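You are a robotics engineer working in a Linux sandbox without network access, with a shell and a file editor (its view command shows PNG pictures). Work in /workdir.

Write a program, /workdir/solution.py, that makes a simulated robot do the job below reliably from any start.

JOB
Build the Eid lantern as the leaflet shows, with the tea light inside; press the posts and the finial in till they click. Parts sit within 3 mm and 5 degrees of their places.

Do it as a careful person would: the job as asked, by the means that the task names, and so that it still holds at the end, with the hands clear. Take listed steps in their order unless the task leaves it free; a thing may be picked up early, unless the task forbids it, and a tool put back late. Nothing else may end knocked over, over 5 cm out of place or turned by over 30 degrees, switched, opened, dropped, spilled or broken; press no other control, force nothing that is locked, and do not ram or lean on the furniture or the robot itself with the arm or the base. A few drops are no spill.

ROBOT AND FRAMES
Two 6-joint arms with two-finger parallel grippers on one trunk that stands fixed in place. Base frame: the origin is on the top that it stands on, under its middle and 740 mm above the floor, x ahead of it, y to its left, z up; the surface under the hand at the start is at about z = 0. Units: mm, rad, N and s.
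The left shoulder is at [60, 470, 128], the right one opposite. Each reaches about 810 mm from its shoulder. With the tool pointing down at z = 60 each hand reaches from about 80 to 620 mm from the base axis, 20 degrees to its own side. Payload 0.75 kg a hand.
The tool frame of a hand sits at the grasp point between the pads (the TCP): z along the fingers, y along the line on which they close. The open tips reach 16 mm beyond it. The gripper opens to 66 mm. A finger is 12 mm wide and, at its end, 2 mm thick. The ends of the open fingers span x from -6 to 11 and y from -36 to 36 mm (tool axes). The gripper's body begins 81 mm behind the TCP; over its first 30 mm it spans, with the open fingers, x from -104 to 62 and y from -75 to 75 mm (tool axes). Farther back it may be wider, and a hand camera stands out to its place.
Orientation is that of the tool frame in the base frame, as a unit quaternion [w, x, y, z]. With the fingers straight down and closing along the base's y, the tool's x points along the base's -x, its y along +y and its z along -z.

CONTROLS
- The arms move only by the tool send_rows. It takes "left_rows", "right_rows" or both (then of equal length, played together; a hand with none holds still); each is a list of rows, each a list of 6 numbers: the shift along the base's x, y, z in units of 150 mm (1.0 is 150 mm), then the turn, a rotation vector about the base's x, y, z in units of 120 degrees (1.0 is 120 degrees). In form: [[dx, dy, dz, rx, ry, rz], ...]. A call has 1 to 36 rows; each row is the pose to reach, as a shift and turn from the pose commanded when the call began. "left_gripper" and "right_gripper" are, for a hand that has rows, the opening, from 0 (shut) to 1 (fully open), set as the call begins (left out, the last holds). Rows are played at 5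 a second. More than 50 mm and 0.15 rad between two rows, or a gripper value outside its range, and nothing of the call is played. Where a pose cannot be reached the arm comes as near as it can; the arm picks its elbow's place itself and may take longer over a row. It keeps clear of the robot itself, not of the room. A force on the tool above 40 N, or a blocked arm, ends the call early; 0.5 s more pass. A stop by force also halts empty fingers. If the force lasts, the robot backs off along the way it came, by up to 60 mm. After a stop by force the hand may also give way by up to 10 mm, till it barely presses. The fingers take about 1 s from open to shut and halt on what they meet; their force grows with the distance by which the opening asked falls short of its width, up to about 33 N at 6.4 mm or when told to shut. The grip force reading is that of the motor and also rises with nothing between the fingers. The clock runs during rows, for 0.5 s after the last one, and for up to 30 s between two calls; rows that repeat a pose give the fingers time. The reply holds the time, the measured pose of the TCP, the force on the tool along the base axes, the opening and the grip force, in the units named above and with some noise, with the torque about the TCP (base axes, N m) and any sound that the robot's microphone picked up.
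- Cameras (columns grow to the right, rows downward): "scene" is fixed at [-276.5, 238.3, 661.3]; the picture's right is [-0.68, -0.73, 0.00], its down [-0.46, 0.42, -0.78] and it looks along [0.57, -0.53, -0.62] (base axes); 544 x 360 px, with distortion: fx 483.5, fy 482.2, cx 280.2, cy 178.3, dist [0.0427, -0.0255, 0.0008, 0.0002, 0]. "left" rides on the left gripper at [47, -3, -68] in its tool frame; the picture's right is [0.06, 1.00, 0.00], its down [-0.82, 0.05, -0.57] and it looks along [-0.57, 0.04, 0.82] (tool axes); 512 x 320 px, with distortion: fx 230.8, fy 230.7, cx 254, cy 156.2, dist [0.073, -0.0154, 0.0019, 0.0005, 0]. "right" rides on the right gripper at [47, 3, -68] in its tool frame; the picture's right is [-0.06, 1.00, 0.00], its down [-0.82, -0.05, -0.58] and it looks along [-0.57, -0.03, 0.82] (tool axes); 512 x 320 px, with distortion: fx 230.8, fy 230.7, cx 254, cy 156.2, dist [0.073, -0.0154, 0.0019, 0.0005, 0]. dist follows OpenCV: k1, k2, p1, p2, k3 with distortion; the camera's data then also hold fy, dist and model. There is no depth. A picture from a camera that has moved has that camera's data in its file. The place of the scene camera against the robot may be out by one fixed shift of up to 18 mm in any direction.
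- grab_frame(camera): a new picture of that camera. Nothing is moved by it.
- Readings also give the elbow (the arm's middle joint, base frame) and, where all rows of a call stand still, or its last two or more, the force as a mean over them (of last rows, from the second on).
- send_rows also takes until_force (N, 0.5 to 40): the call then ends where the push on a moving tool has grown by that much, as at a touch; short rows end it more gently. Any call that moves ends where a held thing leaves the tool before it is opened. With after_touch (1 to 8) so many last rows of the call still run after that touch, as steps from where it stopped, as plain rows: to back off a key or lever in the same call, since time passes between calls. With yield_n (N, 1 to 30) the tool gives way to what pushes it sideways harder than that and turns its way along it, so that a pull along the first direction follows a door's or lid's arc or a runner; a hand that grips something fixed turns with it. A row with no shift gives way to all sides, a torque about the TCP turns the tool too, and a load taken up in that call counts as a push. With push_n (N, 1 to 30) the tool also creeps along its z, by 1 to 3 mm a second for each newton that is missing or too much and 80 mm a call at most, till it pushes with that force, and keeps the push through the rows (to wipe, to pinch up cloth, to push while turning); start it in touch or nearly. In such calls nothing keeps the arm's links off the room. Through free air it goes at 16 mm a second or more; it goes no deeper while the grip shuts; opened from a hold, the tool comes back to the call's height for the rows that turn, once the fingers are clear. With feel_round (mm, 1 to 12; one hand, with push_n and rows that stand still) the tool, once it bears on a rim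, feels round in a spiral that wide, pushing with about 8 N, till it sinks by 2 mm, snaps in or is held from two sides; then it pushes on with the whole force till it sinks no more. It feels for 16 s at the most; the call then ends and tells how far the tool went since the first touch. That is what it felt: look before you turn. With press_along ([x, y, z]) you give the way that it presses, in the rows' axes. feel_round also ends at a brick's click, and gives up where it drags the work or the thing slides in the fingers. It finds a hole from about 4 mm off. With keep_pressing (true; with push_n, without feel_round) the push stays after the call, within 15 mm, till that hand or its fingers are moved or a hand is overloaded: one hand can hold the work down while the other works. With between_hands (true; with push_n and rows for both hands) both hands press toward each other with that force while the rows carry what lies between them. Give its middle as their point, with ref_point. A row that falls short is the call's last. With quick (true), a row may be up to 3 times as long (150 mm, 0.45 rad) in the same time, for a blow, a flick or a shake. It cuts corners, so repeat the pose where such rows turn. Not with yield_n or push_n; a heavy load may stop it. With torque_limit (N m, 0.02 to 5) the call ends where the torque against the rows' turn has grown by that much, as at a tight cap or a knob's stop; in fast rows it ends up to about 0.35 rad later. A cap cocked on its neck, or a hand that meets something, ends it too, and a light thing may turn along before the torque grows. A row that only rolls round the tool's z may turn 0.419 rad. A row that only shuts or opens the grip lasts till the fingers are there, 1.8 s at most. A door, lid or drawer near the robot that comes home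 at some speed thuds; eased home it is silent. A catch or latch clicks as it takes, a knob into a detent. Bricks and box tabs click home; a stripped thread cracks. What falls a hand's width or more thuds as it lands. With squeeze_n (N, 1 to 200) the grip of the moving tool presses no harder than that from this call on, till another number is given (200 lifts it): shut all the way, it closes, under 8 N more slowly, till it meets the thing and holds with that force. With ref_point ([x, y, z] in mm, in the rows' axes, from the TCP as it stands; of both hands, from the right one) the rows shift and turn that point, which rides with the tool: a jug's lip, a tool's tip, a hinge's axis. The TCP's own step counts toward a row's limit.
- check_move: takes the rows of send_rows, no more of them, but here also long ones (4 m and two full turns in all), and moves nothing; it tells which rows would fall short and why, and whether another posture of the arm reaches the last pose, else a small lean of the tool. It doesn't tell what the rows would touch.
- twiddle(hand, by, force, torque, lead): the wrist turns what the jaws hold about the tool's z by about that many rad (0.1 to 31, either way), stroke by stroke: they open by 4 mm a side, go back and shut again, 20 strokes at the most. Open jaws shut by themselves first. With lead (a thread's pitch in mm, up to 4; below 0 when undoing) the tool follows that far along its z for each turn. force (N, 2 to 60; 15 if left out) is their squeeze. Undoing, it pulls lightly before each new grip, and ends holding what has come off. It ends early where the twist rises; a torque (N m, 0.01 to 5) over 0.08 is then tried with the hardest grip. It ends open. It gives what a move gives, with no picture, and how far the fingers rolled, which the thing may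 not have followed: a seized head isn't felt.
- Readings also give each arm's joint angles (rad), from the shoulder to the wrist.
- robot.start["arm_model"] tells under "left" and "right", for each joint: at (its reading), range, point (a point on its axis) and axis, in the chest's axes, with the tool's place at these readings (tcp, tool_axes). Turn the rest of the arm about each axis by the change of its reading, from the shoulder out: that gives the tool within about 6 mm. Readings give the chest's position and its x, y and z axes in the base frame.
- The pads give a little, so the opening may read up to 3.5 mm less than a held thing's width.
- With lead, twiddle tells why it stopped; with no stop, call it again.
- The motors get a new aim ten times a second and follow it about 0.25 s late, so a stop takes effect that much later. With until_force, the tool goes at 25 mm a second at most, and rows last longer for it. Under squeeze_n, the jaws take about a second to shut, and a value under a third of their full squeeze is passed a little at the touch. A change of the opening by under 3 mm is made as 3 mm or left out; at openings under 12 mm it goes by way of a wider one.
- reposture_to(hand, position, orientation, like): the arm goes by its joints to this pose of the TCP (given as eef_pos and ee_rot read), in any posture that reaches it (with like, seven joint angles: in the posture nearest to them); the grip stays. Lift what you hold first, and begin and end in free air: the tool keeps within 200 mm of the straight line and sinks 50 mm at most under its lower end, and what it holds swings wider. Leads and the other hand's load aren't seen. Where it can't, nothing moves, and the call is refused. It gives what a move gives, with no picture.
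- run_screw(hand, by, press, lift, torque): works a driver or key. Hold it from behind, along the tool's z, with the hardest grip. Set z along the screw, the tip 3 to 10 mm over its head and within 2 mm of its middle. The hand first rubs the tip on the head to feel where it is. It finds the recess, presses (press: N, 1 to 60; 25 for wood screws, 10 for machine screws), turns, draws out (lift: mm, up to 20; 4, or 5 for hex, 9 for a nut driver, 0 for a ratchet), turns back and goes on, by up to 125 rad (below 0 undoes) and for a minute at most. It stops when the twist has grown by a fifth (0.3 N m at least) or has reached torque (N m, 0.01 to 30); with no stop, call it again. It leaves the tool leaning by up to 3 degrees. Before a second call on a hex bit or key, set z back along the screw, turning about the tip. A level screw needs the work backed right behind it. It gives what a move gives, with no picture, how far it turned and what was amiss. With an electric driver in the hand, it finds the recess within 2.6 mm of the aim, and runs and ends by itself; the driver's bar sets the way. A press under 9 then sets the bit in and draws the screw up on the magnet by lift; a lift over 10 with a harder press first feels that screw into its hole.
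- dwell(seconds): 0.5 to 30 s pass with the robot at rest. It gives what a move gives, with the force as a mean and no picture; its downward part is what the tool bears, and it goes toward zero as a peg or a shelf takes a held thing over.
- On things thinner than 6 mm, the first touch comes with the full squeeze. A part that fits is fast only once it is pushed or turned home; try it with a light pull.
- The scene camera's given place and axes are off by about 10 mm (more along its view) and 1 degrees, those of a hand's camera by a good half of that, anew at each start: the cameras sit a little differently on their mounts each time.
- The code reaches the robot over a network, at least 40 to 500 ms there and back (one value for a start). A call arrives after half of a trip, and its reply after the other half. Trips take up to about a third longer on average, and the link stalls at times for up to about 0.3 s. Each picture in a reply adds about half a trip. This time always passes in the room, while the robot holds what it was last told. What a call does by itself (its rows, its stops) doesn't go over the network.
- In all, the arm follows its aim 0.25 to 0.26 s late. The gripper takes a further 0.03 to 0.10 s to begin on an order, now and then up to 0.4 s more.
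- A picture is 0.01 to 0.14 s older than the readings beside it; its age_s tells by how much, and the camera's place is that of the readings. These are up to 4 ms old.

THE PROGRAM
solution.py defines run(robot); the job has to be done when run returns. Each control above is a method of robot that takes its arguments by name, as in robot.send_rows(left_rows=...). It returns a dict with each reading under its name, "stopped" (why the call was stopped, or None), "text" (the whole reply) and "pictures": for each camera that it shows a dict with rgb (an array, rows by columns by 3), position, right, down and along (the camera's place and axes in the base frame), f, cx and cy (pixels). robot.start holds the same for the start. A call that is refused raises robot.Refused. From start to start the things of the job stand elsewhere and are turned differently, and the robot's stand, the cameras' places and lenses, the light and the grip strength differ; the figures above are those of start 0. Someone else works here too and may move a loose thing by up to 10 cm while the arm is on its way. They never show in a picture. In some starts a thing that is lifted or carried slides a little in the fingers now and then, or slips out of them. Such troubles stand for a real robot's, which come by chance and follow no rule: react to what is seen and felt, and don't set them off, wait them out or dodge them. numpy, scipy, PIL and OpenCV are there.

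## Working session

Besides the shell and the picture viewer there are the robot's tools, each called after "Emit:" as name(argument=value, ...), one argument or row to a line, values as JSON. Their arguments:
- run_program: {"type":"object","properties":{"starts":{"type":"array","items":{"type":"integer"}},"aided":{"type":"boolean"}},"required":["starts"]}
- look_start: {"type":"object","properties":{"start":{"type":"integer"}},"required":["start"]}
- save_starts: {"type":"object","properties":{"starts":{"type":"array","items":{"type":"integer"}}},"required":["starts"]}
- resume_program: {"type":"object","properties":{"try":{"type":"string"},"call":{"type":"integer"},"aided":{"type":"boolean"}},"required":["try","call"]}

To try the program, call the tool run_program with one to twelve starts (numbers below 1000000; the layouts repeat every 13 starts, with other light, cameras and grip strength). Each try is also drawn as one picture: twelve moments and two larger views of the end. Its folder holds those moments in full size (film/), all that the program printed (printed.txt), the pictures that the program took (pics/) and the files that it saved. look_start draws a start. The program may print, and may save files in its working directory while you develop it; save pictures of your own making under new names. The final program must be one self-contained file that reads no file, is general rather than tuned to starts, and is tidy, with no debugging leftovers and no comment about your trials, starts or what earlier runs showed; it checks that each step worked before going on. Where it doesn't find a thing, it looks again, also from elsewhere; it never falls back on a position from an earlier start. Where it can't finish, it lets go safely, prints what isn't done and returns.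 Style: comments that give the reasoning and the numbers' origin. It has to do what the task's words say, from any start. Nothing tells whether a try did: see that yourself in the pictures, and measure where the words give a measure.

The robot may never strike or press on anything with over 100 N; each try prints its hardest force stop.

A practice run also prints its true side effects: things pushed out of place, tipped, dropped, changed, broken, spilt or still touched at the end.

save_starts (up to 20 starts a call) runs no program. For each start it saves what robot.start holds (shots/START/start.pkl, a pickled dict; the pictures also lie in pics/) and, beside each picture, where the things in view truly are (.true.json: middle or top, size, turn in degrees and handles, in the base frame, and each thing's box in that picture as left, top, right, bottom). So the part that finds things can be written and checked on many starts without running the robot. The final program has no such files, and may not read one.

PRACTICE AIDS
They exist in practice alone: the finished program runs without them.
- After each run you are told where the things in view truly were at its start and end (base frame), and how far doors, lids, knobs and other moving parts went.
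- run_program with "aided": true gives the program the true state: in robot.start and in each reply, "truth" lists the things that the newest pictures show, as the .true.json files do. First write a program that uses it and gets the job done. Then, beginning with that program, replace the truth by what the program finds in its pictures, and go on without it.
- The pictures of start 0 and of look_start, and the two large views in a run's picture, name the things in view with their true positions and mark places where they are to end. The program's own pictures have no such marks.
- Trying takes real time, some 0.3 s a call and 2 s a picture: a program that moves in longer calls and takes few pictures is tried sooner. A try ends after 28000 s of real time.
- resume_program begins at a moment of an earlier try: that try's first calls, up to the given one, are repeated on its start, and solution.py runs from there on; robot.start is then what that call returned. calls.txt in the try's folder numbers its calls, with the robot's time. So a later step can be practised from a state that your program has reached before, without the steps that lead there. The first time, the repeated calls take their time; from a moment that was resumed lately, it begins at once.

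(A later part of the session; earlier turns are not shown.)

```bash
cd /workdir && cut -c1-220 runs/084_start6003/log.txt | head -200
```

```text
146   !! SEARCH tea light
   !! find False False  true [([384.0, -187.0, 31.0], 79.0, 133)] 3.6s
   !! find True True [ 383.86 -190.28   29.34] tilt 133 true [([384.0, -187.0, 31.0], 79.0, 133)] 1.1s
   found tea light [ 384.97 -203.38   41.64    2.19 -162.23  -70.19]
148  230.1 travel   tool [ 390.5 -196.2  102.6] F [-0.2  0.7  1.4] o51.6  
149   look tea li 0.87/102 s0.5   -> tool [ 390.2 -196.2  102.6]
150  231.6 straight tool [ 389.9 -197.2   62.2] F [0.1 1.6 0.7] o51.6  
151   look tea li 0.91/136 s0.6   -> tool [ 389.4 -197.    61.9]
152  232.9 straight tool [ 389.6 -197.1   53.1] F [0.9 0.9 1.2] o51.6  
153  233.9 inch     tool [ 388.8 -197.8   49.9] F [0.5 0.2 1.3] o51.6  
154  235.0 inch     tool [ 388.6 -198.1   46.8] F [-0.1  0.5  0.6] o51.6  
155  236.0 inch     tool [ 388.3 -198.2   43.9] F [1.1 0.2 4.3] o51.6  
156  237.0 inch     tool [ 388.3 -198.3   43.8] F [-1.3 -0.5  6.1] o51.6  
157  238.1 inch     tool [ 388.5 -198.2   43.8] F [-1.  -1.4  6.7] o51.6  
158  239.1 inch     tool [ 388.6 -198.1   43.7] F [-1.  -0.7  7.9] o51.6  
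159  240.3 relax    tool [ 388.5 -198.3   43.9] F [-0.9  0.6  2.1] o51.6  
160  242.5 grip     tool [ 391.5 -202.    50.9] F [-1.8 -3.6  8.7] o19.4  
161  244.5 grip     tool [ 390.8 -196.5   49.5] F [-0.9 -0.7  1.6] o52.2  
162  248.1 travel   tool [ 386.5 -200.2  103.8] F [ 0.7 -1.1 -2.4] o52.2  
163   look tea li 0.24/95 s5.3 MISSING ['tea light', 'tea light']  -> tool [ 386.3 -200.1  104. ]
163   look tea li 0.27/100 s2.0 MISSING ['tea light', 'tea light']  -> tool [ 386.3 -200.1  104. ]
163   !! SEARCH tea light
   !! find False False  true [([389.0, -196.0, 36.0], 7.0, 92)] 3.3s
   !! find True True [ 387.64 -197.58   37.75] tilt 89 true [([389.0, -196.0, 36.0], 7.0, 92)] 1.0s
   found tea light [ 387.93 -215.58   37.41    1.02 -125.6  -128.04]
165  258.3 travel   tool [ 387.  -211.9  104.6] F [1.1 0.4 1.2] o52.2  
166   look tea li 0.67/118 s1.3   -> tool [ 386.6 -211.6  104.6]
167  260.4 straight tool [ 387.3 -211.8   64.4] F [-0.1 -0.7  0.9] o52.2  
168   look tea li 0.61/158 s1.4   -> tool [ 386.8 -211.2   64. ]
169  261.6 straight tool [ 387.4 -211.9   50.9] F [ 0.2 -0.8  1. ] o52.2  
170  262.7 inch     tool [ 387.8 -211.5   47.8] F [0.  0.8 0.4] o52.2  
171  263.7 inch     tool [ 388.  -211.7   43.7] F [0.6 0.9 0.3] o52.2  
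172  265.9 grip     tool [ 387.  -211.5   43.5] F [0.2 0.6 3.4] o38.6  
173  267.8 straight held [ 6.06 -1.09 58.09] [88.81 12.53 13.04] F [-0.1  0.2 -1.1] o38.6  
175  279.2 travel   held [   8.12 -135.61   56.75] [127.    43.42  18.74] F [0.4 0.2 1.8] o38.0  
176   look tea li 0.32/187 s1.2 MISSING ['tea light'] grip [0. 0. 0. 0. 0. 0.] -> held [   8.1  -135.18   56.79] [126.98  43.34  18.94]
176   look tea li 0.32/187 s1.2 MISSING ['tea light'] grip [0. 0. 0. 0. 0. 0.] -> held [   8.1  -135.18   56.79] [126.98  43.34  18.94]
177  281.3 straight held [   7.52 -135.77   40.45] [127.06  43.63  18.93] F [0.6 0.4 0.7] o38.0  
178  282.3 inch     held [   7.05 -135.04   37.17] [127.19  43.07  18.67] F [ 1.  -0.6  0.9] o38.0  
179  283.3 inch     held [   6.1  -135.05   34.8 ] [127.21  43.08  18.68] F [-0.1 -0.3  0.9] o38.0  
180  284.4 inch     held [   6.43 -134.77   32.34] [127.4   42.96  18.84] F [-0.3 -1.1  2.5] o38.0  
181  285.4 inch     held [   5.81 -134.06   31.66] [127.6   42.91  19.06] F [ 0.  -0.7  6.7] o38.0  
182  286.4 inch     held [   5.78 -133.75   31.22] [127.81  43.22  19.19] F [-0.6 -0.8  9.5] o38.0  
183  287.6 relax    held [   5.85 -133.59   31.43] [127.94  43.1   19.19] F [1.  0.3 3.3] o38.0  
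184  289.1 grip     held [   5.71 -133.88   31.22] [127.81  43.22  19.19] F [0.  0.  0.6] o49.0  
185  290.9 rise     tool [ 356.6 -349.7   76.4] F [-1.4  0.4 -1.7] o49.0  
185   !! SEARCH tea light
   !! find False False  true [([351.0, -358.0, 21.0], -113.0, 133)] 2.3s
   !! find True False  true [([351.0, -358.0, 21.0], -113.0, 133)] 2.3s
187  298.7 rise     tool [ 356.7 -350.1  238.8] F [-0.6  0.4 -1.3] o49.0  
188  305.1 travel   tool [ 329.9 -300.5  281. ] F [-0.2 -0.2 -1.9] o66.1  
   !! find False True [ 348.83 -359.74   18.31] tilt 133 true [([351.0, -358.0, 21.0], -113.0, 133)] 0.8s
   found tea light [ 337.05 -353.94   30.61  125.23   59.67   37.27]
190  313.8 travel   tool [ 343.7 -356.5   93.7] F [1.  0.4 0.5] o56.0  
191   look  s0.0 MISSING ['tea light', 'tea light']  -> tool [ 343.7 -355.9   93.3]
191   look  s0.0 MISSING ['tea light', 'tea light']  -> tool [ 343.7 -355.9   93.3]
191   !! SEARCH tea light
   !! find False False  true [([351.0, -358.0, 21.0], -113.0, 133)] 3.3s
   !! find True False  true [([351.0, -358.0, 21.0], -113.0, 133)] 3.4s
193  323.9 rise     tool [ 344.7 -356.7  238.9] F [ 0.5 -0.2 -1.3] o56.0  
194  329.4 travel   tool [ 301.3 -400.1  279.3] F [2.9 0.9 0.8] o66.1  
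   !! find False True [ 349.03 -359.94   17.82] tilt 133 true [([351.0, -358.0, 21.0], -113.0, 133)] 1.1s
   found tea light [ 337.02 -354.38   30.02  124.89   60.16   38.59]
196  336.3 travel   tool [ 337.3 -366.9   91.3] F [ 1.  -0.8  1.6] o56.0  
197   look  s0.0 MISSING ['tea light', 'tea light']  -> tool [ 337.1 -366.3   91.4]
197   look  s0.0 MISSING ['tea light', 'tea light']  -> tool [ 337.1 -366.3   91.4]
197   !! SEARCH tea light
   !! find False False  true [([351.0, -358.0, 21.0], -113.0, 133)] 3.6s
   !! find True False  true [([351.0, -358.0, 21.0], -113.0, 133)] 3.6s
199  346.7 rise     tool [ 336.3 -367.5  238.9] F [ 1.2  0.  -1.7] o56.0  
200  352.2 travel   tool [ 299.5 -398.6  280.4] F [ 0.9 -0.2 -1.2] o66.1  
   !! find False True [ 348.74 -358.99   17.32] tilt 133 true [([351.0, -358.0, 21.0], -113.0, 133)] 0.8s
   found tea light [ 336.89 -353.37   29.65  125.4    60.08   37.84]
202  358.9 travel   tool [ 336.5 -366.8   92.3] F [1.1 0.5 1.3] o56.0  
203   look  s0.0 MISSING ['tea light', 'tea light']  -> tool [ 336.2 -366.3   92.2]
203   look  s0.0 MISSING ['tea light', 'tea light']  -> tool [ 336.2 -366.3   92.2]
203   !! SEARCH tea light
   !! find False False  true [([351.0, -358.0, 21.0], -113.0, 133)] 3.3s
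   !! find True False  true [([351.0, -358.0, 21.0], -113.0, 133)] 3.3s
205  368.8 rise     tool [ 336.3 -367.3  239.4] F [ 0.5 -0.5 -2.1] o56.0  
206  374.3 travel   tool [ 301.3 -399.   280.8] F [ 0.5 -0.6 -0.4] o66.1  
   !! find False True [ 348.59 -358.11   17.76] tilt 133 true [([351.0, -358.0, 21.0], -113.0, 133)] 0.9s
   found tea light [ 336.64 -352.69   30.07  125.38   60.5    38.64]
208  381.1 travel   tool [ 336.7 -366.2   92.6] F [ 0.6 -0.1  0.8] o56.0  
209   look  s0.0 MISSING ['tea light', 'tea light']  -> tool [ 336.7 -365.8   92.9]
209   look  s0.0 MISSING ['tea light', 'tea light']  -> tool [ 336.7 -365.8   92.9]
209   !! SEARCH tea light
   !! find False False  true [([351.0, -358.0, 21.0], -113.0, 133)] 3.3s
   !! find True False  true [([351.0, -358.0, 21.0], -113.0, 133)] 3.4s
211  391.1 rise     tool [ 337.8 -366.3  240.9] F [ 0.1 -0.2 -1.4] o56.0  
212  396.6 travel   tool [ 300.2 -400.3  281.1] F [ 0.8  0.6 -0.9] o66.1  
   !! find False True [ 347.78 -357.69   17.26] tilt 134 true [([351.0, -358.0, 21.0], -113.0, 133)] 1.1s
   found tea light [ 336.07 -352.01   29.69  125.77   59.98   37.22]
   !! Trouble the tea light could not be gripped
214  403.7 travel   tool [ 342.8 -354.6   92. ] F [ 0.6 -0.1 -0.1] o56.0  
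215   look  s0.0 MISSING ['tea light', 'tea light']  -> tool [ 342.6 -354.3   91.9]
215   look  s0.0 MISSING ['tea light', 'tea light']  -> tool [ 342.6 -354.3   91.9]
215   !! SEARCH tea light
   !! find False False  true [([351.0, -358.0, 21.0], -113.0, 133)] 3.2s
   !! find True False  true [([351.0, -358.0, 21.0], -113.0, 133)] 3.4s
217  413.5 rise     tool [ 342.4 -354.4  238.9] F [ 0.   0.6 -0.8] o56.0  
218  419.0 travel   tool [ 300.2 -399.5  279.2] F [1.8 0.9 0.9] o66.1  
   !! find False True [ 347.45 -357.08   17.31] tilt 133 true [([351.0, -358.0, 21.0], -113.0, 133)] 1.2s
   found tea light [ 335.72 -351.31   29.68  125.51   59.76   37.1 ]
220  426.0 travel   tool [ 335.2 -364.2   91.3] F [-0.3 -0.3  0.8] o56.0  
221   look  s0.0 MISSING ['tea light', 'tea light']  -> tool [ 335.  -364.1   91.1]
221   look  s0.0 MISSING ['tea light', 'tea light']  -> tool [ 335.  -364.1   91.1]
221   !! SEARCH tea light
   !! find False False  true [([351.0, -358.0, 21.0], -113.0, 133)] 3.8s
   !! find True False  true [([351.0, -358.0, 21.0], -113.0, 133)] 3.2s
223  436.3 rise     tool [ 336.5 -364.8  239.5] F [-0.1 -0.3 -1.6] o56.0  
224  441.8 travel   tool [ 300.7 -399.8  281.2] F [ 0.1 -0.3 -1.1] o66.1  
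   !! find False True [ 346.86 -356.44   17.6 ] tilt 133 true [([351.0, -358.0, 21.0], -113.0, 133)] 1.2s
   found tea light [ 334.85 -350.98   29.85  101.78   88.9    24.39]
   !! Trouble the hand finds no way to take the tea light
   !! SHOVE tea light [ 334.85 -350.98   29.85]
226  450.4 travel   tool [ 279.4 -379.1  280.4] F [ 2.3 -0.4  0.5] o2.3  
227  453.2 travel   tool [ 352.  -328.5   57.1] F [0.3 0.  2.1] o0.0  
228   look tea li 0.95/110 s2.4   -> tool [ 351.2 -327.8   57.4]
229  454.7 straight tool [ 354.4 -326.7   32.6] F [1.4 1.3 3.3] o0.0  
230  455.7 inch     tool [ 355.4 -326.1   31.7] F [2.3 2.8 5.8] o0.0  
!! MOVED battery tea light [ 351. -358.   21.] -> [ 342. -364.   23.] yaw -129.0 tilt 123
!! MOVED lantern parts board [ 285. -377.   10.] -> [ 277. -384.   10.] yaw -89.0 tilt 0
231  456.7 inch     tool [ 352.  -328.8   25.5] F [-0.1  0.9  0.4] o0.0  
!! MOVED battery tea light [ 342. -364.   23.] -> [ 338. -375.   21.] yaw -128.0 tilt 133
232  457.7 inch     tool [ 350.1 -330.8   21.8] F [-0.6  1.1  0.8] o0.0  
!! MOVED battery tea light [ 338. -375.   21.] -> [ 337. -389.   22.] yaw -168.0 tilt 127
233  459.8 straight tool [ 348.6 -363.9   31. ] F [5.4 4.  7. ] o0.0  
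!! MOVED battery tea light [ 337. -389.   22.] -> [ 339. -381.   21.] yaw -141.0 tilt 133
234  461.6 rise     tool [ 349.1 -364.4   75.7] F [ 0.2  0.  -1.3] o0.0  
234   !! SEARCH tea light
   !! find False False  true [([339.0, -381.0, 21.0], -141.0, 133)] 3.1s
   !! find True False  true [([339.0, -381.0, 21.0], -141.0, 133)] 2.2s
236  470.1 rise     tool [ 348.7 -364.9  240.4] F [ 0.   0.4 -1.3] o0.0  
237  472.2 travel   tool [ 300.8 -399.9  280.3] F [-2.  -0.7 -2.3] o66.1  
   !! find False True [ 334.67 -379.89   17.44] tilt 133 true [([339.0, -381.0, 21.0], -141.0, 133)] 0.8s
   found tea light [ 323.04 -373.85   29.78  125.32   59.18   36.24]
   shoved to [ 323.04 -373.85   29.78]
239  476.0 travel   tool [ 335.4 -381.1   85.4] F [ 0.5  1.  -0.4] o56.0  
240   look tea li 0.96/98 s1.5   -> tool [ 334.7 -380.8   84.7]
241  477.4 straight tool [ 335.1 -381.    48.7] F [ 1.1 -0.6  1.4] o56.0  
242   look tea li 0.85/130 s1.2   -> tool [ 335.2 -380.7   48.9]
243  478.7 straight tool [ 336.2 -380.8   36.8] F [0.1 0.5 0. ] o56.0  
244  479.7 inch     tool [ 336.  -380.1   32.7] F [ 0.2 -0.1  1.2] o56.0  
245  480.7 inch     tool [ 335.7 -380.2   29. ] F [0.4 0.9 2.3] o56.0  
246  483.2 grip     tool [ 335.  -379.8   28.8] F [ 0.6 -0.3  2.6] o36.2  
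247  485.0 straight held [ -13.24 -172.27   52.21] [131.01 -12.14  -5.06] F [-0.1 -0.3 -2.6] o36.2  
248  490.5 travel   held [ -12.3  -168.55   48.02] [ 52.32 -11.6  -23.35] F [ 0.3 -0.4  1.3] o36.2  
249   look tea li 0.30/158 s2.8 MISSING ['tea light'] grip [0. 0. 0. 0. 0. 0.] -> held [ -12.59 -168.27   47.86] [ 52.26 -11.8  -23.29]
249   look tea li 0.30/158 s2.8 MISSING ['tea light'] grip [0. 0. 0. 0. 0. 0.] -> held [ -12.59 -168.27   47.86] [ 52.26 -11.8  -23.29]
250  492.7 straight held [ -12.59 -168.3    30.81] [ 52.24 -11.6  -23.19] F [0.1 0.5 1.3] o36.2  
251  493.7 inch     held [ -12.71 -168.15   27.89] [ 52.26 -11.68 -23.09] F [0.8 0.5 1.4] o36.2  
252  494.9 inch     held [ -12.   -167.07   24.75] [ 52.34 -11.41 -22.65] F [0.2 0.2 0.7] o36.2  
253  495.9 inch     held [ -12.81 -168.49   21.53] [ 52.32 -11.41 -22.78] F [0.  0.  0.8] o36.2  
254  496.9 inch     held [ -12.65 -168.3    20.32] [ 52.35 -11.41 -22.61] F [0.2 1.5 2.7] o36.2  
255  498.1 relax    held [ -12.56 -168.28   20.32] [ 52.35 -11.41 -22.61] F [ 0.1 -0.6  1.8] o36.2  
256  499.5 grip     held [ -12.6  -167.7    20.22] [ 52.38 -11.66 -22.53] F [0.  0.  0.5] o47.3  
257  501.4 rise     tool [ 328.6 -374.2   76.6] F [-0.5 -0.6 -1.8] o47.3  
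257   !! SEARCH tea light
   !! find False False  true [([312.0, -362.0, 26.0], -90.0, 0)] 3.8s
   !! find True False  true [([312.0, -362.0, 26.0], -90.0, 0)] 4.0s
259  512.5 rise     tool [ 327.1 -374.7  239.8] F [ 0.1 -0.3 -1.6] o47.3  
260  515.9 travel   tool [ 300.2 -399.7  279.5] F [-2.3  0.8 -1.7] o66.1  
   !! find False True [ 308.2  -360.82   24.76] tilt 0 true [([312.0, -362.0, 26.0], -90.0, 0)] 1.1s
   found tea light [ 308.2  -360.74    6.76    0.27   -0.01    0.  ]
262  519.9 travel   tool [ 309.7 -359.8   83.3] F [2.9 0.8 0.3] o62.1  
263   look tea li 0.95/105 s1.2   -> tool [ 310.  -359.7   83.5]
264  521.9 straight tool [ 309.7 -360.1   43.3] F [0.  0.4 1.1] o62.1  
265   look tea li 0.98/162 s1.1   -> tool [ 309.5 -359.9   43.5]
266  523.2 straight tool [ 310.  -361.3   30.7] F [0.6 0.1 1.5] o62.1  
267  524.2 inch     tool [ 310.  -361.1   27.4] F [ 0.1 -0.1  0.7] o62.1  
268  525.2 inch     tool [ 309.8 -360.4   23.7] F [ 0.4 -0.5  1.4] o62.1  
269  526.3 inch     tool [ 309.7 -360.5   22.6] F [-0.1  0.5  0.3] o62.1  
270  528.7 grip     tool [ 309.6 -360.2   22.3] F [-0.2  0.3  3.1] o36.0  
271  530.5 straight held [ -32.26 -164.54   27.85] [-0.29  0.46 15.14] F [-0.2 -0.3 -1.6] o36.0  
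272  535.9 travel   held [-0.89 -1.45 43.  ] [0.08 0.09 0.38] F [ 1.3 -0.1 -0.3] o36.0  
273   look base 0.99/133 post 0.81/90 post 0.98/53 post 1.00/8 tea li 0.73/192 s2.0  grip [ 0.   -0.    0.19 -0.12  1.47 -0.03] -> held [ 1.27 -1.5  44.34] [0.27 1.47 0.23]
274  538.4 straight held [-0.66 -0.32 30.08] [ 0.18  0.12 -0.13] F [-0.6 -0.6  0.5] o36.0  
275   look base 0.99/138 post 0.98/48 post 0.94/34 post 1.00/4 tea li 0.75/191 s2.9  grip [-0.   -0.01  0.01 -0.21 -0.76 -0.03] -> held [-0.86  0.04 29.93] [ 0.25 -0.66 -0.05]
276  540.3 inch     held [-0.71  0.36 27.4 ] [ 0.39 -0.64  0.36] F [-0.2  0.4  0.7] o36.0  
277  541.4 inch     held [-0.78  0.57 24.8 ] [ 0.39 -0.64  0.37] F [0.5 0.8 1.5] o36.0  
278  542.4 inch     held [-0.73  0.42 23.22] [ 0.37 -0.48  0.53] F [-1.6  0.   0.8] o36.0  
279  543.4 inch     held [ 1.09  0.4  21.2 ] [ 0.41 -0.65  0.45] F [0.1 1.1 0.6] o36.0  
280  544.4 inch     held [ 0.57 -0.55 18.98] [ 0.25 -0.67  0.4 ] F [0.6 0.7 2. ] o36.0  
281  545.8 push     held [ 0.57 -0.55 18.78] [ 0.26 -0.67  0.4 ] F [1.2 0.7 6.4] o36.0  
282   look base 0.94/141 post 0.98/43 post 0.88/34 post 1.00/8 tea li 0.60/184 s2.8  grip [-1.82 -0.18  2.11 -0.09 -0.38 -0.02] -> held [ 0.7   1.56 16.87] [ 0.36 -1.07  0.46]
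283  548.0 relax    held [ 0.8   1.19 17.01] [ 0.35 -1.04  0.44] F [0.3 0.4 1.5] o36.0  
284  549.4 grip     held [ 1.26  1.42 17.12] [ 0.35 -1.04  0.34] F [0.3 0.  0.3] o44.9  
285  551.3 rise     tool [ 381.6 -209.5   81.2] F [ 0.1 -0.5 -1.8] o44.9  
286  552.3 travel   tool [ 380.3 -208.5   85.2] F [-2.5 -2.4 -0.7] o44.9  
287   look base 1.00/117 post 0.99/125 post 1.00/29 post 0.77/120 tea li 0.81/129 s1.4   -> tool [ 380.3 -208.1   85.2]
  seated tea light [ 0.51 -0.34 -0.28  0.31  0.19  0.  ]
== checkpoint 06 call 287 t 552.3
288  555.0 rise     tool [ 380.5 -207.2  166.5] F [ 0.3  0.2 -1.2] o44.9  
```

View /workdir/runs/084_start6003/film.png

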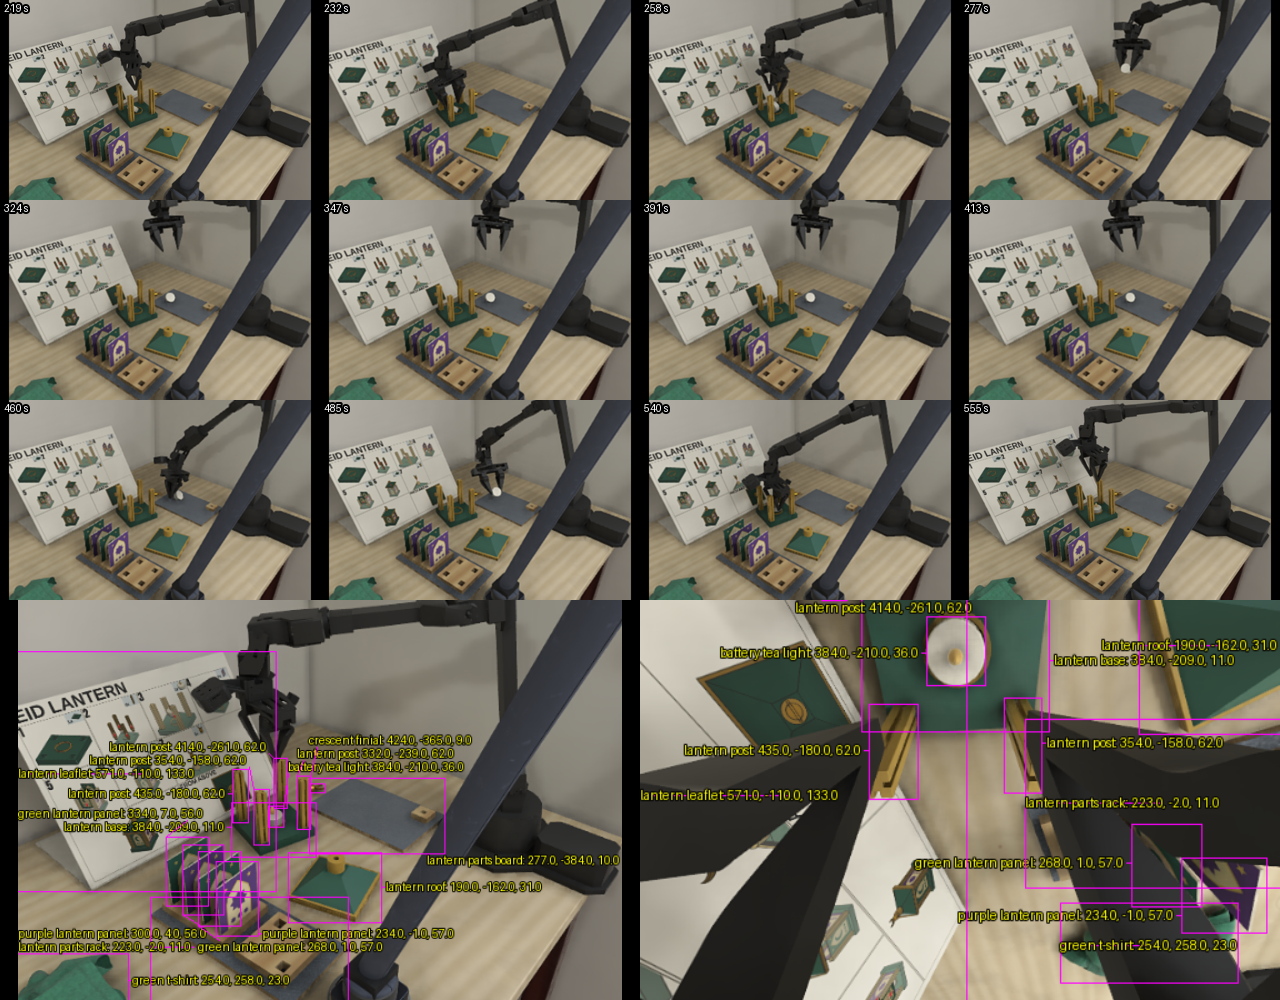

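```bash
cd /workdir && python3 -c "
import cv2,numpy as np
ims=[cv2.resize(cv2.imread('runs/084_start6003/fit_%03d.jpg'%n),(640,400)) for n in (149,176,191,197,240,249)]
cv2.imwrite('/tmp/c1.png',np.vstack([np.hstack(ims[i:i+2]) for i in (0,2,4)]))"; cat src/a_head.py; sed -n 1,325p src/d_arm.py
```

```text
"""Builds the Eid lantern with the right arm, in the leaflet's order: four posts into the base, the tea light,
the purple panels, the green ones, the roof, and the finial with its crescent parallel to the green panels.

The arm's readings are out by millimetres and degrees, and the parts have about a millimetre of play. So the
hand's camera leads: edge models of the parts are fitted to its pictures, and one filter learns from them
where the things are, how the held part sits in the fingers, and what the arm's errors are. The base stays
where it stands, and the left arm only gets out of the way.
"""
import contextlib
import itertools
import re

import cv2
import numpy as np
from scipy.spatial import ConvexHull
from scipy.spatial.transform import Rotation


# ---------------------------------------------------------------- rigid motions (4 x 4, mm and rad)

X, Y, Z = np.eye(3)
DEG = np.pi / 180
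QUARTERS = np.arange(4) * 90 * DEG
HALVES = QUARTERS[::2]
ALL_ROUND = np.arange(24) * 15 * DEG


def pose(R=None, p=(0, 0, 0)):
    T = np.eye(4)
    if R is not None:
        T[:3, :3] = R
    T[:3, 3] = p
    return T


def shift(x=0.0, y=0.0, z=0.0):
    return pose(p=(x, y, z))


def turn(rotvec):
    return pose(cv2.Rodrigues(np.array(rotvec, float))[0])


def flat(x, y, yaw, z=0.0):
    """An upright pose."""
    return shift(x, y, z) @ turn(Z * yaw)


def nudge(v):
    """The pose for six numbers: a shift and a rotation vector."""
    return pose(turn(v[3:6])[:3, :3], v[:3])


def six(T):
    return np.r_[T[:3, 3], Rotation.from_matrix(T[:3, :3]).as_rotvec()]


def inv(T):
    return pose(T[:3, :3].T, -T[:3, :3].T @ T[:3, 3])


def apply(T, points):
    return np.asarray(points, float) @ T[:3, :3].T + T[:3, 3]


def unit(v):
    return v / np.maximum(np.linalg.norm(v, axis=-1, keepdims=True), 1e-12)


def wrap(angle, period=2 * np.pi):
    return (angle + period / 2) % period - period / 2


def yaw_of(T):
    return np.arctan2(T[1, 0] - T[0, 1], T[0, 0] + T[1, 1])


def tilt_of(T):
    return np.arccos(np.clip(T[2, 2], -1, 1))


def gap(A, B):
    """The shift and the rotation vector, in the outer frame's axes, that take pose A to pose B."""
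    return np.r_[B[:3, 3] - A[:3, 3], Rotation.from_matrix(B[:3, :3] @ A[:3, :3].T).as_rotvec()]


def moved(T, v):
    """The reverse of gap()."""
    return pose(turn(v[3:])[:3, :3] @ T[:3, :3], T[:3, 3] + v[:3])


# ---------------------------------------------------------------- the arm

class Trouble(Exception):
    """A step did not work; the text says what was seen or felt."""


class Lost(Exception):
    """A part has left the fingers, or is not seen where it was put."""


    """A thing is not found from any view, so there is no use in trying on."""


def about_z(angle):
    c, s = np.cos(angle), np.sin(angle)
    return np.array([[c, -s, 0], [s, c, 0], [0, 0, 1]])


def about_y(angle):
    c, s = np.cos(angle), np.sin(angle)
    return np.array([[c, 0, s], [0, 1, 0], [-s, 0, c]])


def aimed(heading, lean=0.0, roll=0.0):
    """Fingers down, the camera looking toward `heading`; `lean` swings the tips that way, `roll` sideways."""
    return pose(about_z(heading)) @ turn(X * roll) @ pose(about_y(np.pi - lean))


def eased(rows):
    """Shares of a way for about that many full-speed rows, starting and ending gently."""
    n = int(np.ceil(rows))
    weights = np.ones(max(n, 1)) if n < 3 else np.r_[0.3, 0.7, np.ones(n - 2), 0.7, 0.3]
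    return np.cumsum(weights) / weights.sum()


class Arm:
    """One arm: waist, shoulder, elbow, forearm roll, wrist pitch and wrist roll, all 0 when it points up.

    Poses handed in and out are true ones: the readings corrected by `errors`, which the pictures teach.
    """

    # A joint comes to rest off its aim by droop and by friction against the way it came, each with a
    # part that grows with the joint's load. These are first guesses (rad); every free move refines them.
    LAG = np.array([[0, -6, 0, 0], [3, 3, 13, -13], [0, 0, 9, -7], [-1, -2, 0, 0], [2, -3, 0, 0], [0, -4, 0, 0]]) * 1e-3
    LAG_SPREAD = np.array([3, 3, 5, 4]) * 1e-3
    LAG_SCATTER = 2.5e-3
    # N m per rad, from pressing on the table.
    STIFFNESS = np.array([43, 265, 227, 78, 37, 10.4])
    # Joint zero errors (6), sag of joints 2 to 5 under their load (4), the hand's seat (6).
    ERROR_SPREAD = np.r_[0.2 * DEG, [1.5 * DEG] * 2, [3 * DEG] * 3, [0.6 * DEG] * 4, 1.5, 1.5, 2.5, [0.3 * DEG] * 3]

    def __init__(self, robot, side):
        self.robot, self.side = robot, side
        model = robot.start["arm_model"][side]
        _, shoulder, _, elbow, _, wrist, _ = np.array(model["point"])
        self.shoulder = shoulder + robot.start["chest position"]
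        self.upper, self.fore = np.linalg.norm(elbow - shoulder), np.linalg.norm(wrist - elbow)
        self.hand = np.linalg.norm(model["tcp"] - wrist)
        outward = unit((wrist - shoulder) * (1, 1, 0))
        self.crook = np.arctan2((elbow - shoulder) @ outward, (elbow - shoulder)[2]) - model["at"][1]
        # Kept 0.08 rad off the stops, and off the straight elbow, where the arm loses its way out.
        self.limits = np.delete(model["range"], 2, 0) + (0.08, -0.08)
        self.limits[2, 0] = 0.5
        self.errors = np.zeros(len(self.ERROR_SPREAD))
        self.lag, self.lag_cov = self.LAG.copy(), np.tile(np.diag(self.LAG_SPREAD ** 2), (6, 1, 1))
        self.way = np.zeros(6)
        self._take(robot.start)
        self.aim = self.q.copy()
        self.gains, self.mount, self._mounts = 1.0, None, []
        self.clicks, self.stopped, self.holding, self.adrift = 0, None, 0, True

    # ---- kinematics

    def frames(self, q):
        """The read pose of the tool, the joints' axes and a point on each."""
        waist = about_z(q[0])
        elbow = self.shoulder + waist @ about_y(q[1] + self.crook)[:, 2] * self.upper
        forearm = waist @ about_y(q[1] + q[2])
        wrist = elbow + forearm[:, 2] * self.fore
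        rolled = forearm @ about_z(q[3])
        R = rolled @ about_y(q[4]) @ about_z(q[5])
        axes = np.array([Z, waist[:, 1], waist[:, 1], forearm[:, 2], rolled[:, 1], R[:, 2]])
        points = np.array([self.shoulder, self.shoulder, elbow, wrist, wrist, wrist])
        return pose(R, wrist + R[:, 2] * self.hand), axes, points

    def load(self, q):
        """The weight's torque on each joint, as the lever of the hand's middle over 300 mm."""
        T, axes, points = self.frames(q)
        arms = T[:3, 3] - 100 * T[:3, 2] - points
        return (axes[:, 1] * arms[:, 0] - axes[:, 0] * arms[:, 1]) / 300 * (0, 1, 1, 1, 1, 0)

    def inverse(self, T):
        """The joints for a read pose, with the wrist bent the way that it is; None if out of reach."""
        x, y, z = T[:3, 3] - T[:3, 2] * self.hand - self.shoulder
        span, a, b = np.linalg.norm((x, y, z)), self.upper, self.fore
        if not abs(a - b) < span < a + b:
            return None
        waist, slant = np.arctan2(y, x), np.arctan2(np.hypot(x, y), z)
        shoulder = slant - np.arccos((a * a + span * span - b * b) / (2 * a * span)) - self.crook
        forearm = slant + np.arccos((b * b + span * span - a * a) / (2 * b * span))
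        W = (about_z(waist) @ about_y(forearm)).T @ T[:3, :3]
        s = np.copysign(1, self.posture[5])
        return np.array([waist, shoulder, forearm - shoulder, np.arctan2(s * W[1, 2], s * W[0, 2]),
                         s * tilt_of(W), np.arctan2(s * W[2, 1], -s * W[2, 0])])

    def tool(self, q=None, errors=None):
        """The true pose of the tool."""
        q, errors = self.q if q is None else q, self.errors if errors is None else errors
        return self.frames(q + errors[:6] + np.r_[0, errors[6:10], 0] * self.load(q))[0] @ nudge(errors[10:])

    def joints_for(self, T, near=None):
        """The readings at which the tool is truly at T; None if the arm can't get there."""
        q = self.q if near is None else near
        for _ in range(4):
            q = self.inverse(T @ inv(self.tool(q)) @ self.frames(q)[0])
            if q is None:
                return None
        # With the wrist nearly straight, its two rolling joints would have to swing wildly.
        return q if ((q > self.limits[:, 0]) & (q < self.limits[:, 1])).all() and abs(q[4]) > 0.3 else None

    # ---- moving

    def _take(self, reply):
        w, x, y, z = reply[self.side + "_ee_rot"]
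        self.read = pose(Rotation.from_quat([x, y, z, w]).as_matrix(), reply[self.side + "_eef_pos"])
        self.posture = [float(angle) for angle in reply[self.side + "_joint angles"]]
        self.q = self.inverse(self.read)
        self.opening = reply[self.side + "_opening"]
        self.force = np.array(reply.get(self.side + "_mean force", reply[self.side + "_ft_force"]))

    def wake(self):
        """Rows count from the commanded pose, which is unknown at the start and after a stop. One small
        absolute move, in free air, makes it known. Where that is refused, the lag learns the offset."""
        T = shift(z=10) @ self.read
        if self.adrift and self.inverse(T) is not None:
            x, y, z, w = Rotation.from_matrix(T[:3, :3]).as_quat()
            with contextlib.suppress(self.robot.Refused):
                self._take(self.robot.reposture_to(hand=self.side, position=T[:3, 3].tolist(),
                                                   orientation=[w, x, y, z], like=self.posture))
                self.aim, self.way = self.inverse(T), np.zeros(6)
        self.adrift = False

    def _rows(self, aims):
        begin, units = self.frames(self.aim)[0], np.repeat([150, 120 * DEG], 3)
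        return {self.side + "_rows": [(gap(begin, self.frames(aim)[0]) / units).tolist() for aim in aims]}

    def balks(self, path, passing=0):
        """Whether the robot says that it would fall short on a way of joints, after the first `passing` of them."""
        aims = [q - self.lag_at(q, np.zeros(6)) for q in path]
        try:
            short = self.robot.check_move(**self._rows(aims))["text"].partition("(")[0]
        except self.robot.Refused:
            return False
        return any(int(row) > passing for row in re.findall(r"\d+", short))

    def send(self, aims, opening=None, **options):
        """Play joint aims as rows. Returns False if the robot ended the call early."""
        if opening is not None:
            options[self.side + "_gripper"] = float(np.clip(opening / 66, 0, 1))
            self.holding = 0
        aims = self._filled(aims)
        for first in range(0, len(aims), 36):
            chunk = aims[first:first + 36]
            try:
                reply = self.robot.send_rows(**self._rows(chunk), **options)
            except self.robot.Refused as refusal:
                raise Trouble(f"a move was refused ({refusal})")
            self._take(reply)
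            heard = reply["text"].partition("heard")[2]
            self.clicks += heard.count("snap") + heard.count("click") - heard.count("pop")
            self.stopped, self.aim = reply["stopped"], np.array(chunk[-1])
            if "out of reach" in reply["text"]:
                self.stopped = self.stopped or "out of reach"
            if self.stopped:
                self.aim, self.way, self.adrift = self.q.copy(), np.zeros(6), True
            if self.opening < self.holding / 3:
                self.holding = 0
                raise Lost("the part has left the fingers")
            if self.stopped:
                return False
        return True

    def _filled(self, aims):
        """Put rows in between where two aims are farther apart than a row may be (50 mm, 0.15 rad)."""
        rows, last = [], self.aim
        for aim in aims:
            step = gap(self.frames(last)[0], self.frames(aim)[0])
            shares = np.linalg.norm(step[:3]) / 46, np.linalg.norm(step[3:]) / 0.14, abs(aim - last).max() / 0.2
            n = int(max(shares)) + 1
            rows += [last + (aim - last) * k / n for k in range(1, n + 1)]
            last = aim
        return rows

    def _terms(self, q, way):
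        load = self.load(q)
        return np.c_[np.ones(6), way, load, way * abs(load)]

    def lag_at(self, q, way):
        return (self.lag * self._terms(q, way)).sum(1)

    def follow(self, path, opening=None, free=True):
        """Lead the joints through `path`, each aim ahead by what that joint needs in its direction."""
        aims, last, way, run = [], self.q, self.way.copy(), np.zeros(6)
        for q in path:
            # A joint is turned round only for 1.5 mrad or more; less is lost in the scatter.
            going = (np.abs(q - last) > 1.5e-3) | ((q - last) * way > 0)
            now = np.where(going, np.sign(q - last), way)
            run = np.where(now == way, run, 0) + going * np.abs(q - last)
            way, last = now, np.where(going, q, last)
            aims.append(last - self.lag_at(last, way))
        self.way = way
        if not self.send(aims + aims[-1:], opening):
            return False
        terms = self._terms(self.q, way)
        surprise = self.q - self.aim - self.lag_at(self.q, way)
        for j in np.flatnonzero((run > 0.015) & (np.abs(surprise) < 0.02) & (free and not self.adrift)):
            gain = self.lag_cov[j] @ terms[j] / (terms[j] @ self.lag_cov[j] @ terms[j] + self.LAG_SCATTER ** 2)
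            self.lag[j] += gain * surprise[j]
            self.lag_cov[j] += 0.002 * np.diag(self.LAG_SPREAD ** 2) - np.outer(gain, terms[j] @ self.lag_cov[j])
        return True

    def arc_to(self, goal, speed=45.0, start=None):
        """The joints along a way to the joints `goal`, all turning at once, at up to `speed` mm a row."""
        start = self.q if start is None else start
        probe = [self.frames(start + (goal - start) * s)[0] for s in np.linspace(0, 1, 9)]
        steps = np.array([gap(a, b) for a, b in zip(probe, probe[1:])])
        shifts, turns = np.linalg.norm(steps[:, :3], axis=1), np.linalg.norm(steps[:, 3:], axis=1)
        return [start + (goal - start) * s for s in eased(8 * max(shifts.max() / speed, turns.max() / 0.135))]

    def line_to(self, T, speed=20.0, start=None):
        """The joints along a straight way to T; None if the arm can't keep to it."""
        path = [self.q if start is None else start]
        here = self.tool(path[0])
        step = gap(here, T)
        for s in eased(max(np.linalg.norm(step[:3]) / speed, np.linalg.norm(step[3:]) / 0.1)):
            path.append(self.joints_for(moved(here, step * s), path[-1]))
            if path[-1] is None:
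                return None
        return path[1:]

    def straight(self, T, speed=20.0, opening=None, free=True):
        path = self.line_to(T, speed)
        if path is None:
            raise Trouble(f"the hand cannot reach {T[:3, 3].round()}")
        return self.follow(path, opening, free)

    def inch(self, down, aside=(0, 0), rows=1):
        """A small step down, and as far aside as shoulder and elbow can go without turning round.

        Turns of the commanded pose arrive in lumps of about 10 mrad and a joint that turns round is
        uncertain by a millimetre, while a plain shift with loaded joints is followed to 0.4 mm."""
        command = self.frames(self.aim)[0]
        outward = about_z(self.q[0])[:, 0]
        across = np.cross(Z, outward)
        aside = np.r_[aside, 0]

        def change(step):
            return self.inverse(shift(*step) @ command) - self.aim
        sinking, reaching = change(-Z * down)[1:3], change(outward * (aside @ outward))[1:3]
        share = min([1.0] + [-0.9 * s / r for s, r in zip(sinking, reaching) if s * r < 0])
        step = -Z * down + outward * (aside @ outward) * share
        sideways = aside @ across
        if abs(sideways) > 0.25:
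            way = self.way.copy()
            way[0] = np.sign(sideways)
            slack = abs(self.q - self.aim - self.lag_at(self.q, way))[0] if way[0] != self.way[0] else 0
            radius = (command[:3, 3] - self.shoulder) @ outward
            step, self.way = step + across * (sideways + 0.8 * way[0] * slack * radius), way
        return self.send([self.aim + change(step * k / rows) for k in range(1, rows + 1)] + [self.aim + change(step)])

    def funnel(self, point, goal, step=3.0, give=2.5):
        """Sink till `point` (tool frame) is at `goal`, steering on the way; returns whether it got there.

        Free steps come out a quarter short at worst, and their force varies by 3 N. So it counts as held up
        once the force has grown by 7 N, or by 2 N with the steps short by `give` mm more."""
        missing, behind, least = goal - apply(self.tool(), point), 0, self.force[2]
        for _ in range(int(-missing[2] / (0.75 * step)) + 5):
            down = min(step, -missing[2])
            if down < 0.6:
                return True
            if not self.inch(down, 0.9 * missing[:2], 1 + int(down / 5)):
                break
            before, missing = missing[2], goal - apply(self.tool(), point)
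            behind, least = max(behind + 0.75 * down - (missing[2] - before), 0), min(least, self.force[2])
            if self.force[2] - least > (2 if behind > give else 7):
                break
        return False

    def push(self, point, newtons):
        """Press straight down through `point` (tool frame). A shift of the command would also push
        sideways, so each joint is aimed past its reading by just the torque that the force needs."""
        _, axes, points = self.frames(self.q)
        torque = np.cross(axes, apply(self.read, point) - points) @ (-Z * newtons) / 1000
        self.way = np.where(np.abs(torque) > 0.05 * newtons, np.sign(torque), 0)
        aim = self.q - self.lag_at(self.q, self.way) + torque / self.STIFFNESS
        return self.send([(self.aim + aim) / 2, aim, aim, aim])

    def relax(self, ramp=2):
        """Take the force off without moving: each aim goes to the middle of its joint's slack."""
        self.way = np.zeros(6)
        aim = self.q - self.lag_at(self.q, self.way)
        return self.send(list(np.linspace(self.aim, aim, ramp + 1)[1:]) + [aim])

    def grip(self, opening):
        """The fingers take a second from open to shut, and may begin half a second late."""
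        self.send([self.aim] * (3 + int(5 * abs(opening - self.opening) / 66)), opening)
        self.holding = 0 if opening else self.opening

    # ---- seeing

    def look(self):
        """A picture from this hand, with the joints at which it was taken."""
        picture = Picture(self.robot.grab_frame(camera=self.side)["pictures"][self.side], self.gains)
        # The camera's pose is given with more digits than the tool's, so it tells the joints better.
        self._mounts.append(six(inv(self.read) @ picture.read))
        self.nominal_mount = nudge(np.mean(self._mounts, 0))
        self.q = picture.q = self.inverse(picture.read @ inv(self.nominal_mount))
        picture.opening = self.opening
        return picture

    def camera(self, picture, errors=None):
        return self.tool(picture.q, errors) @ self.mount
```

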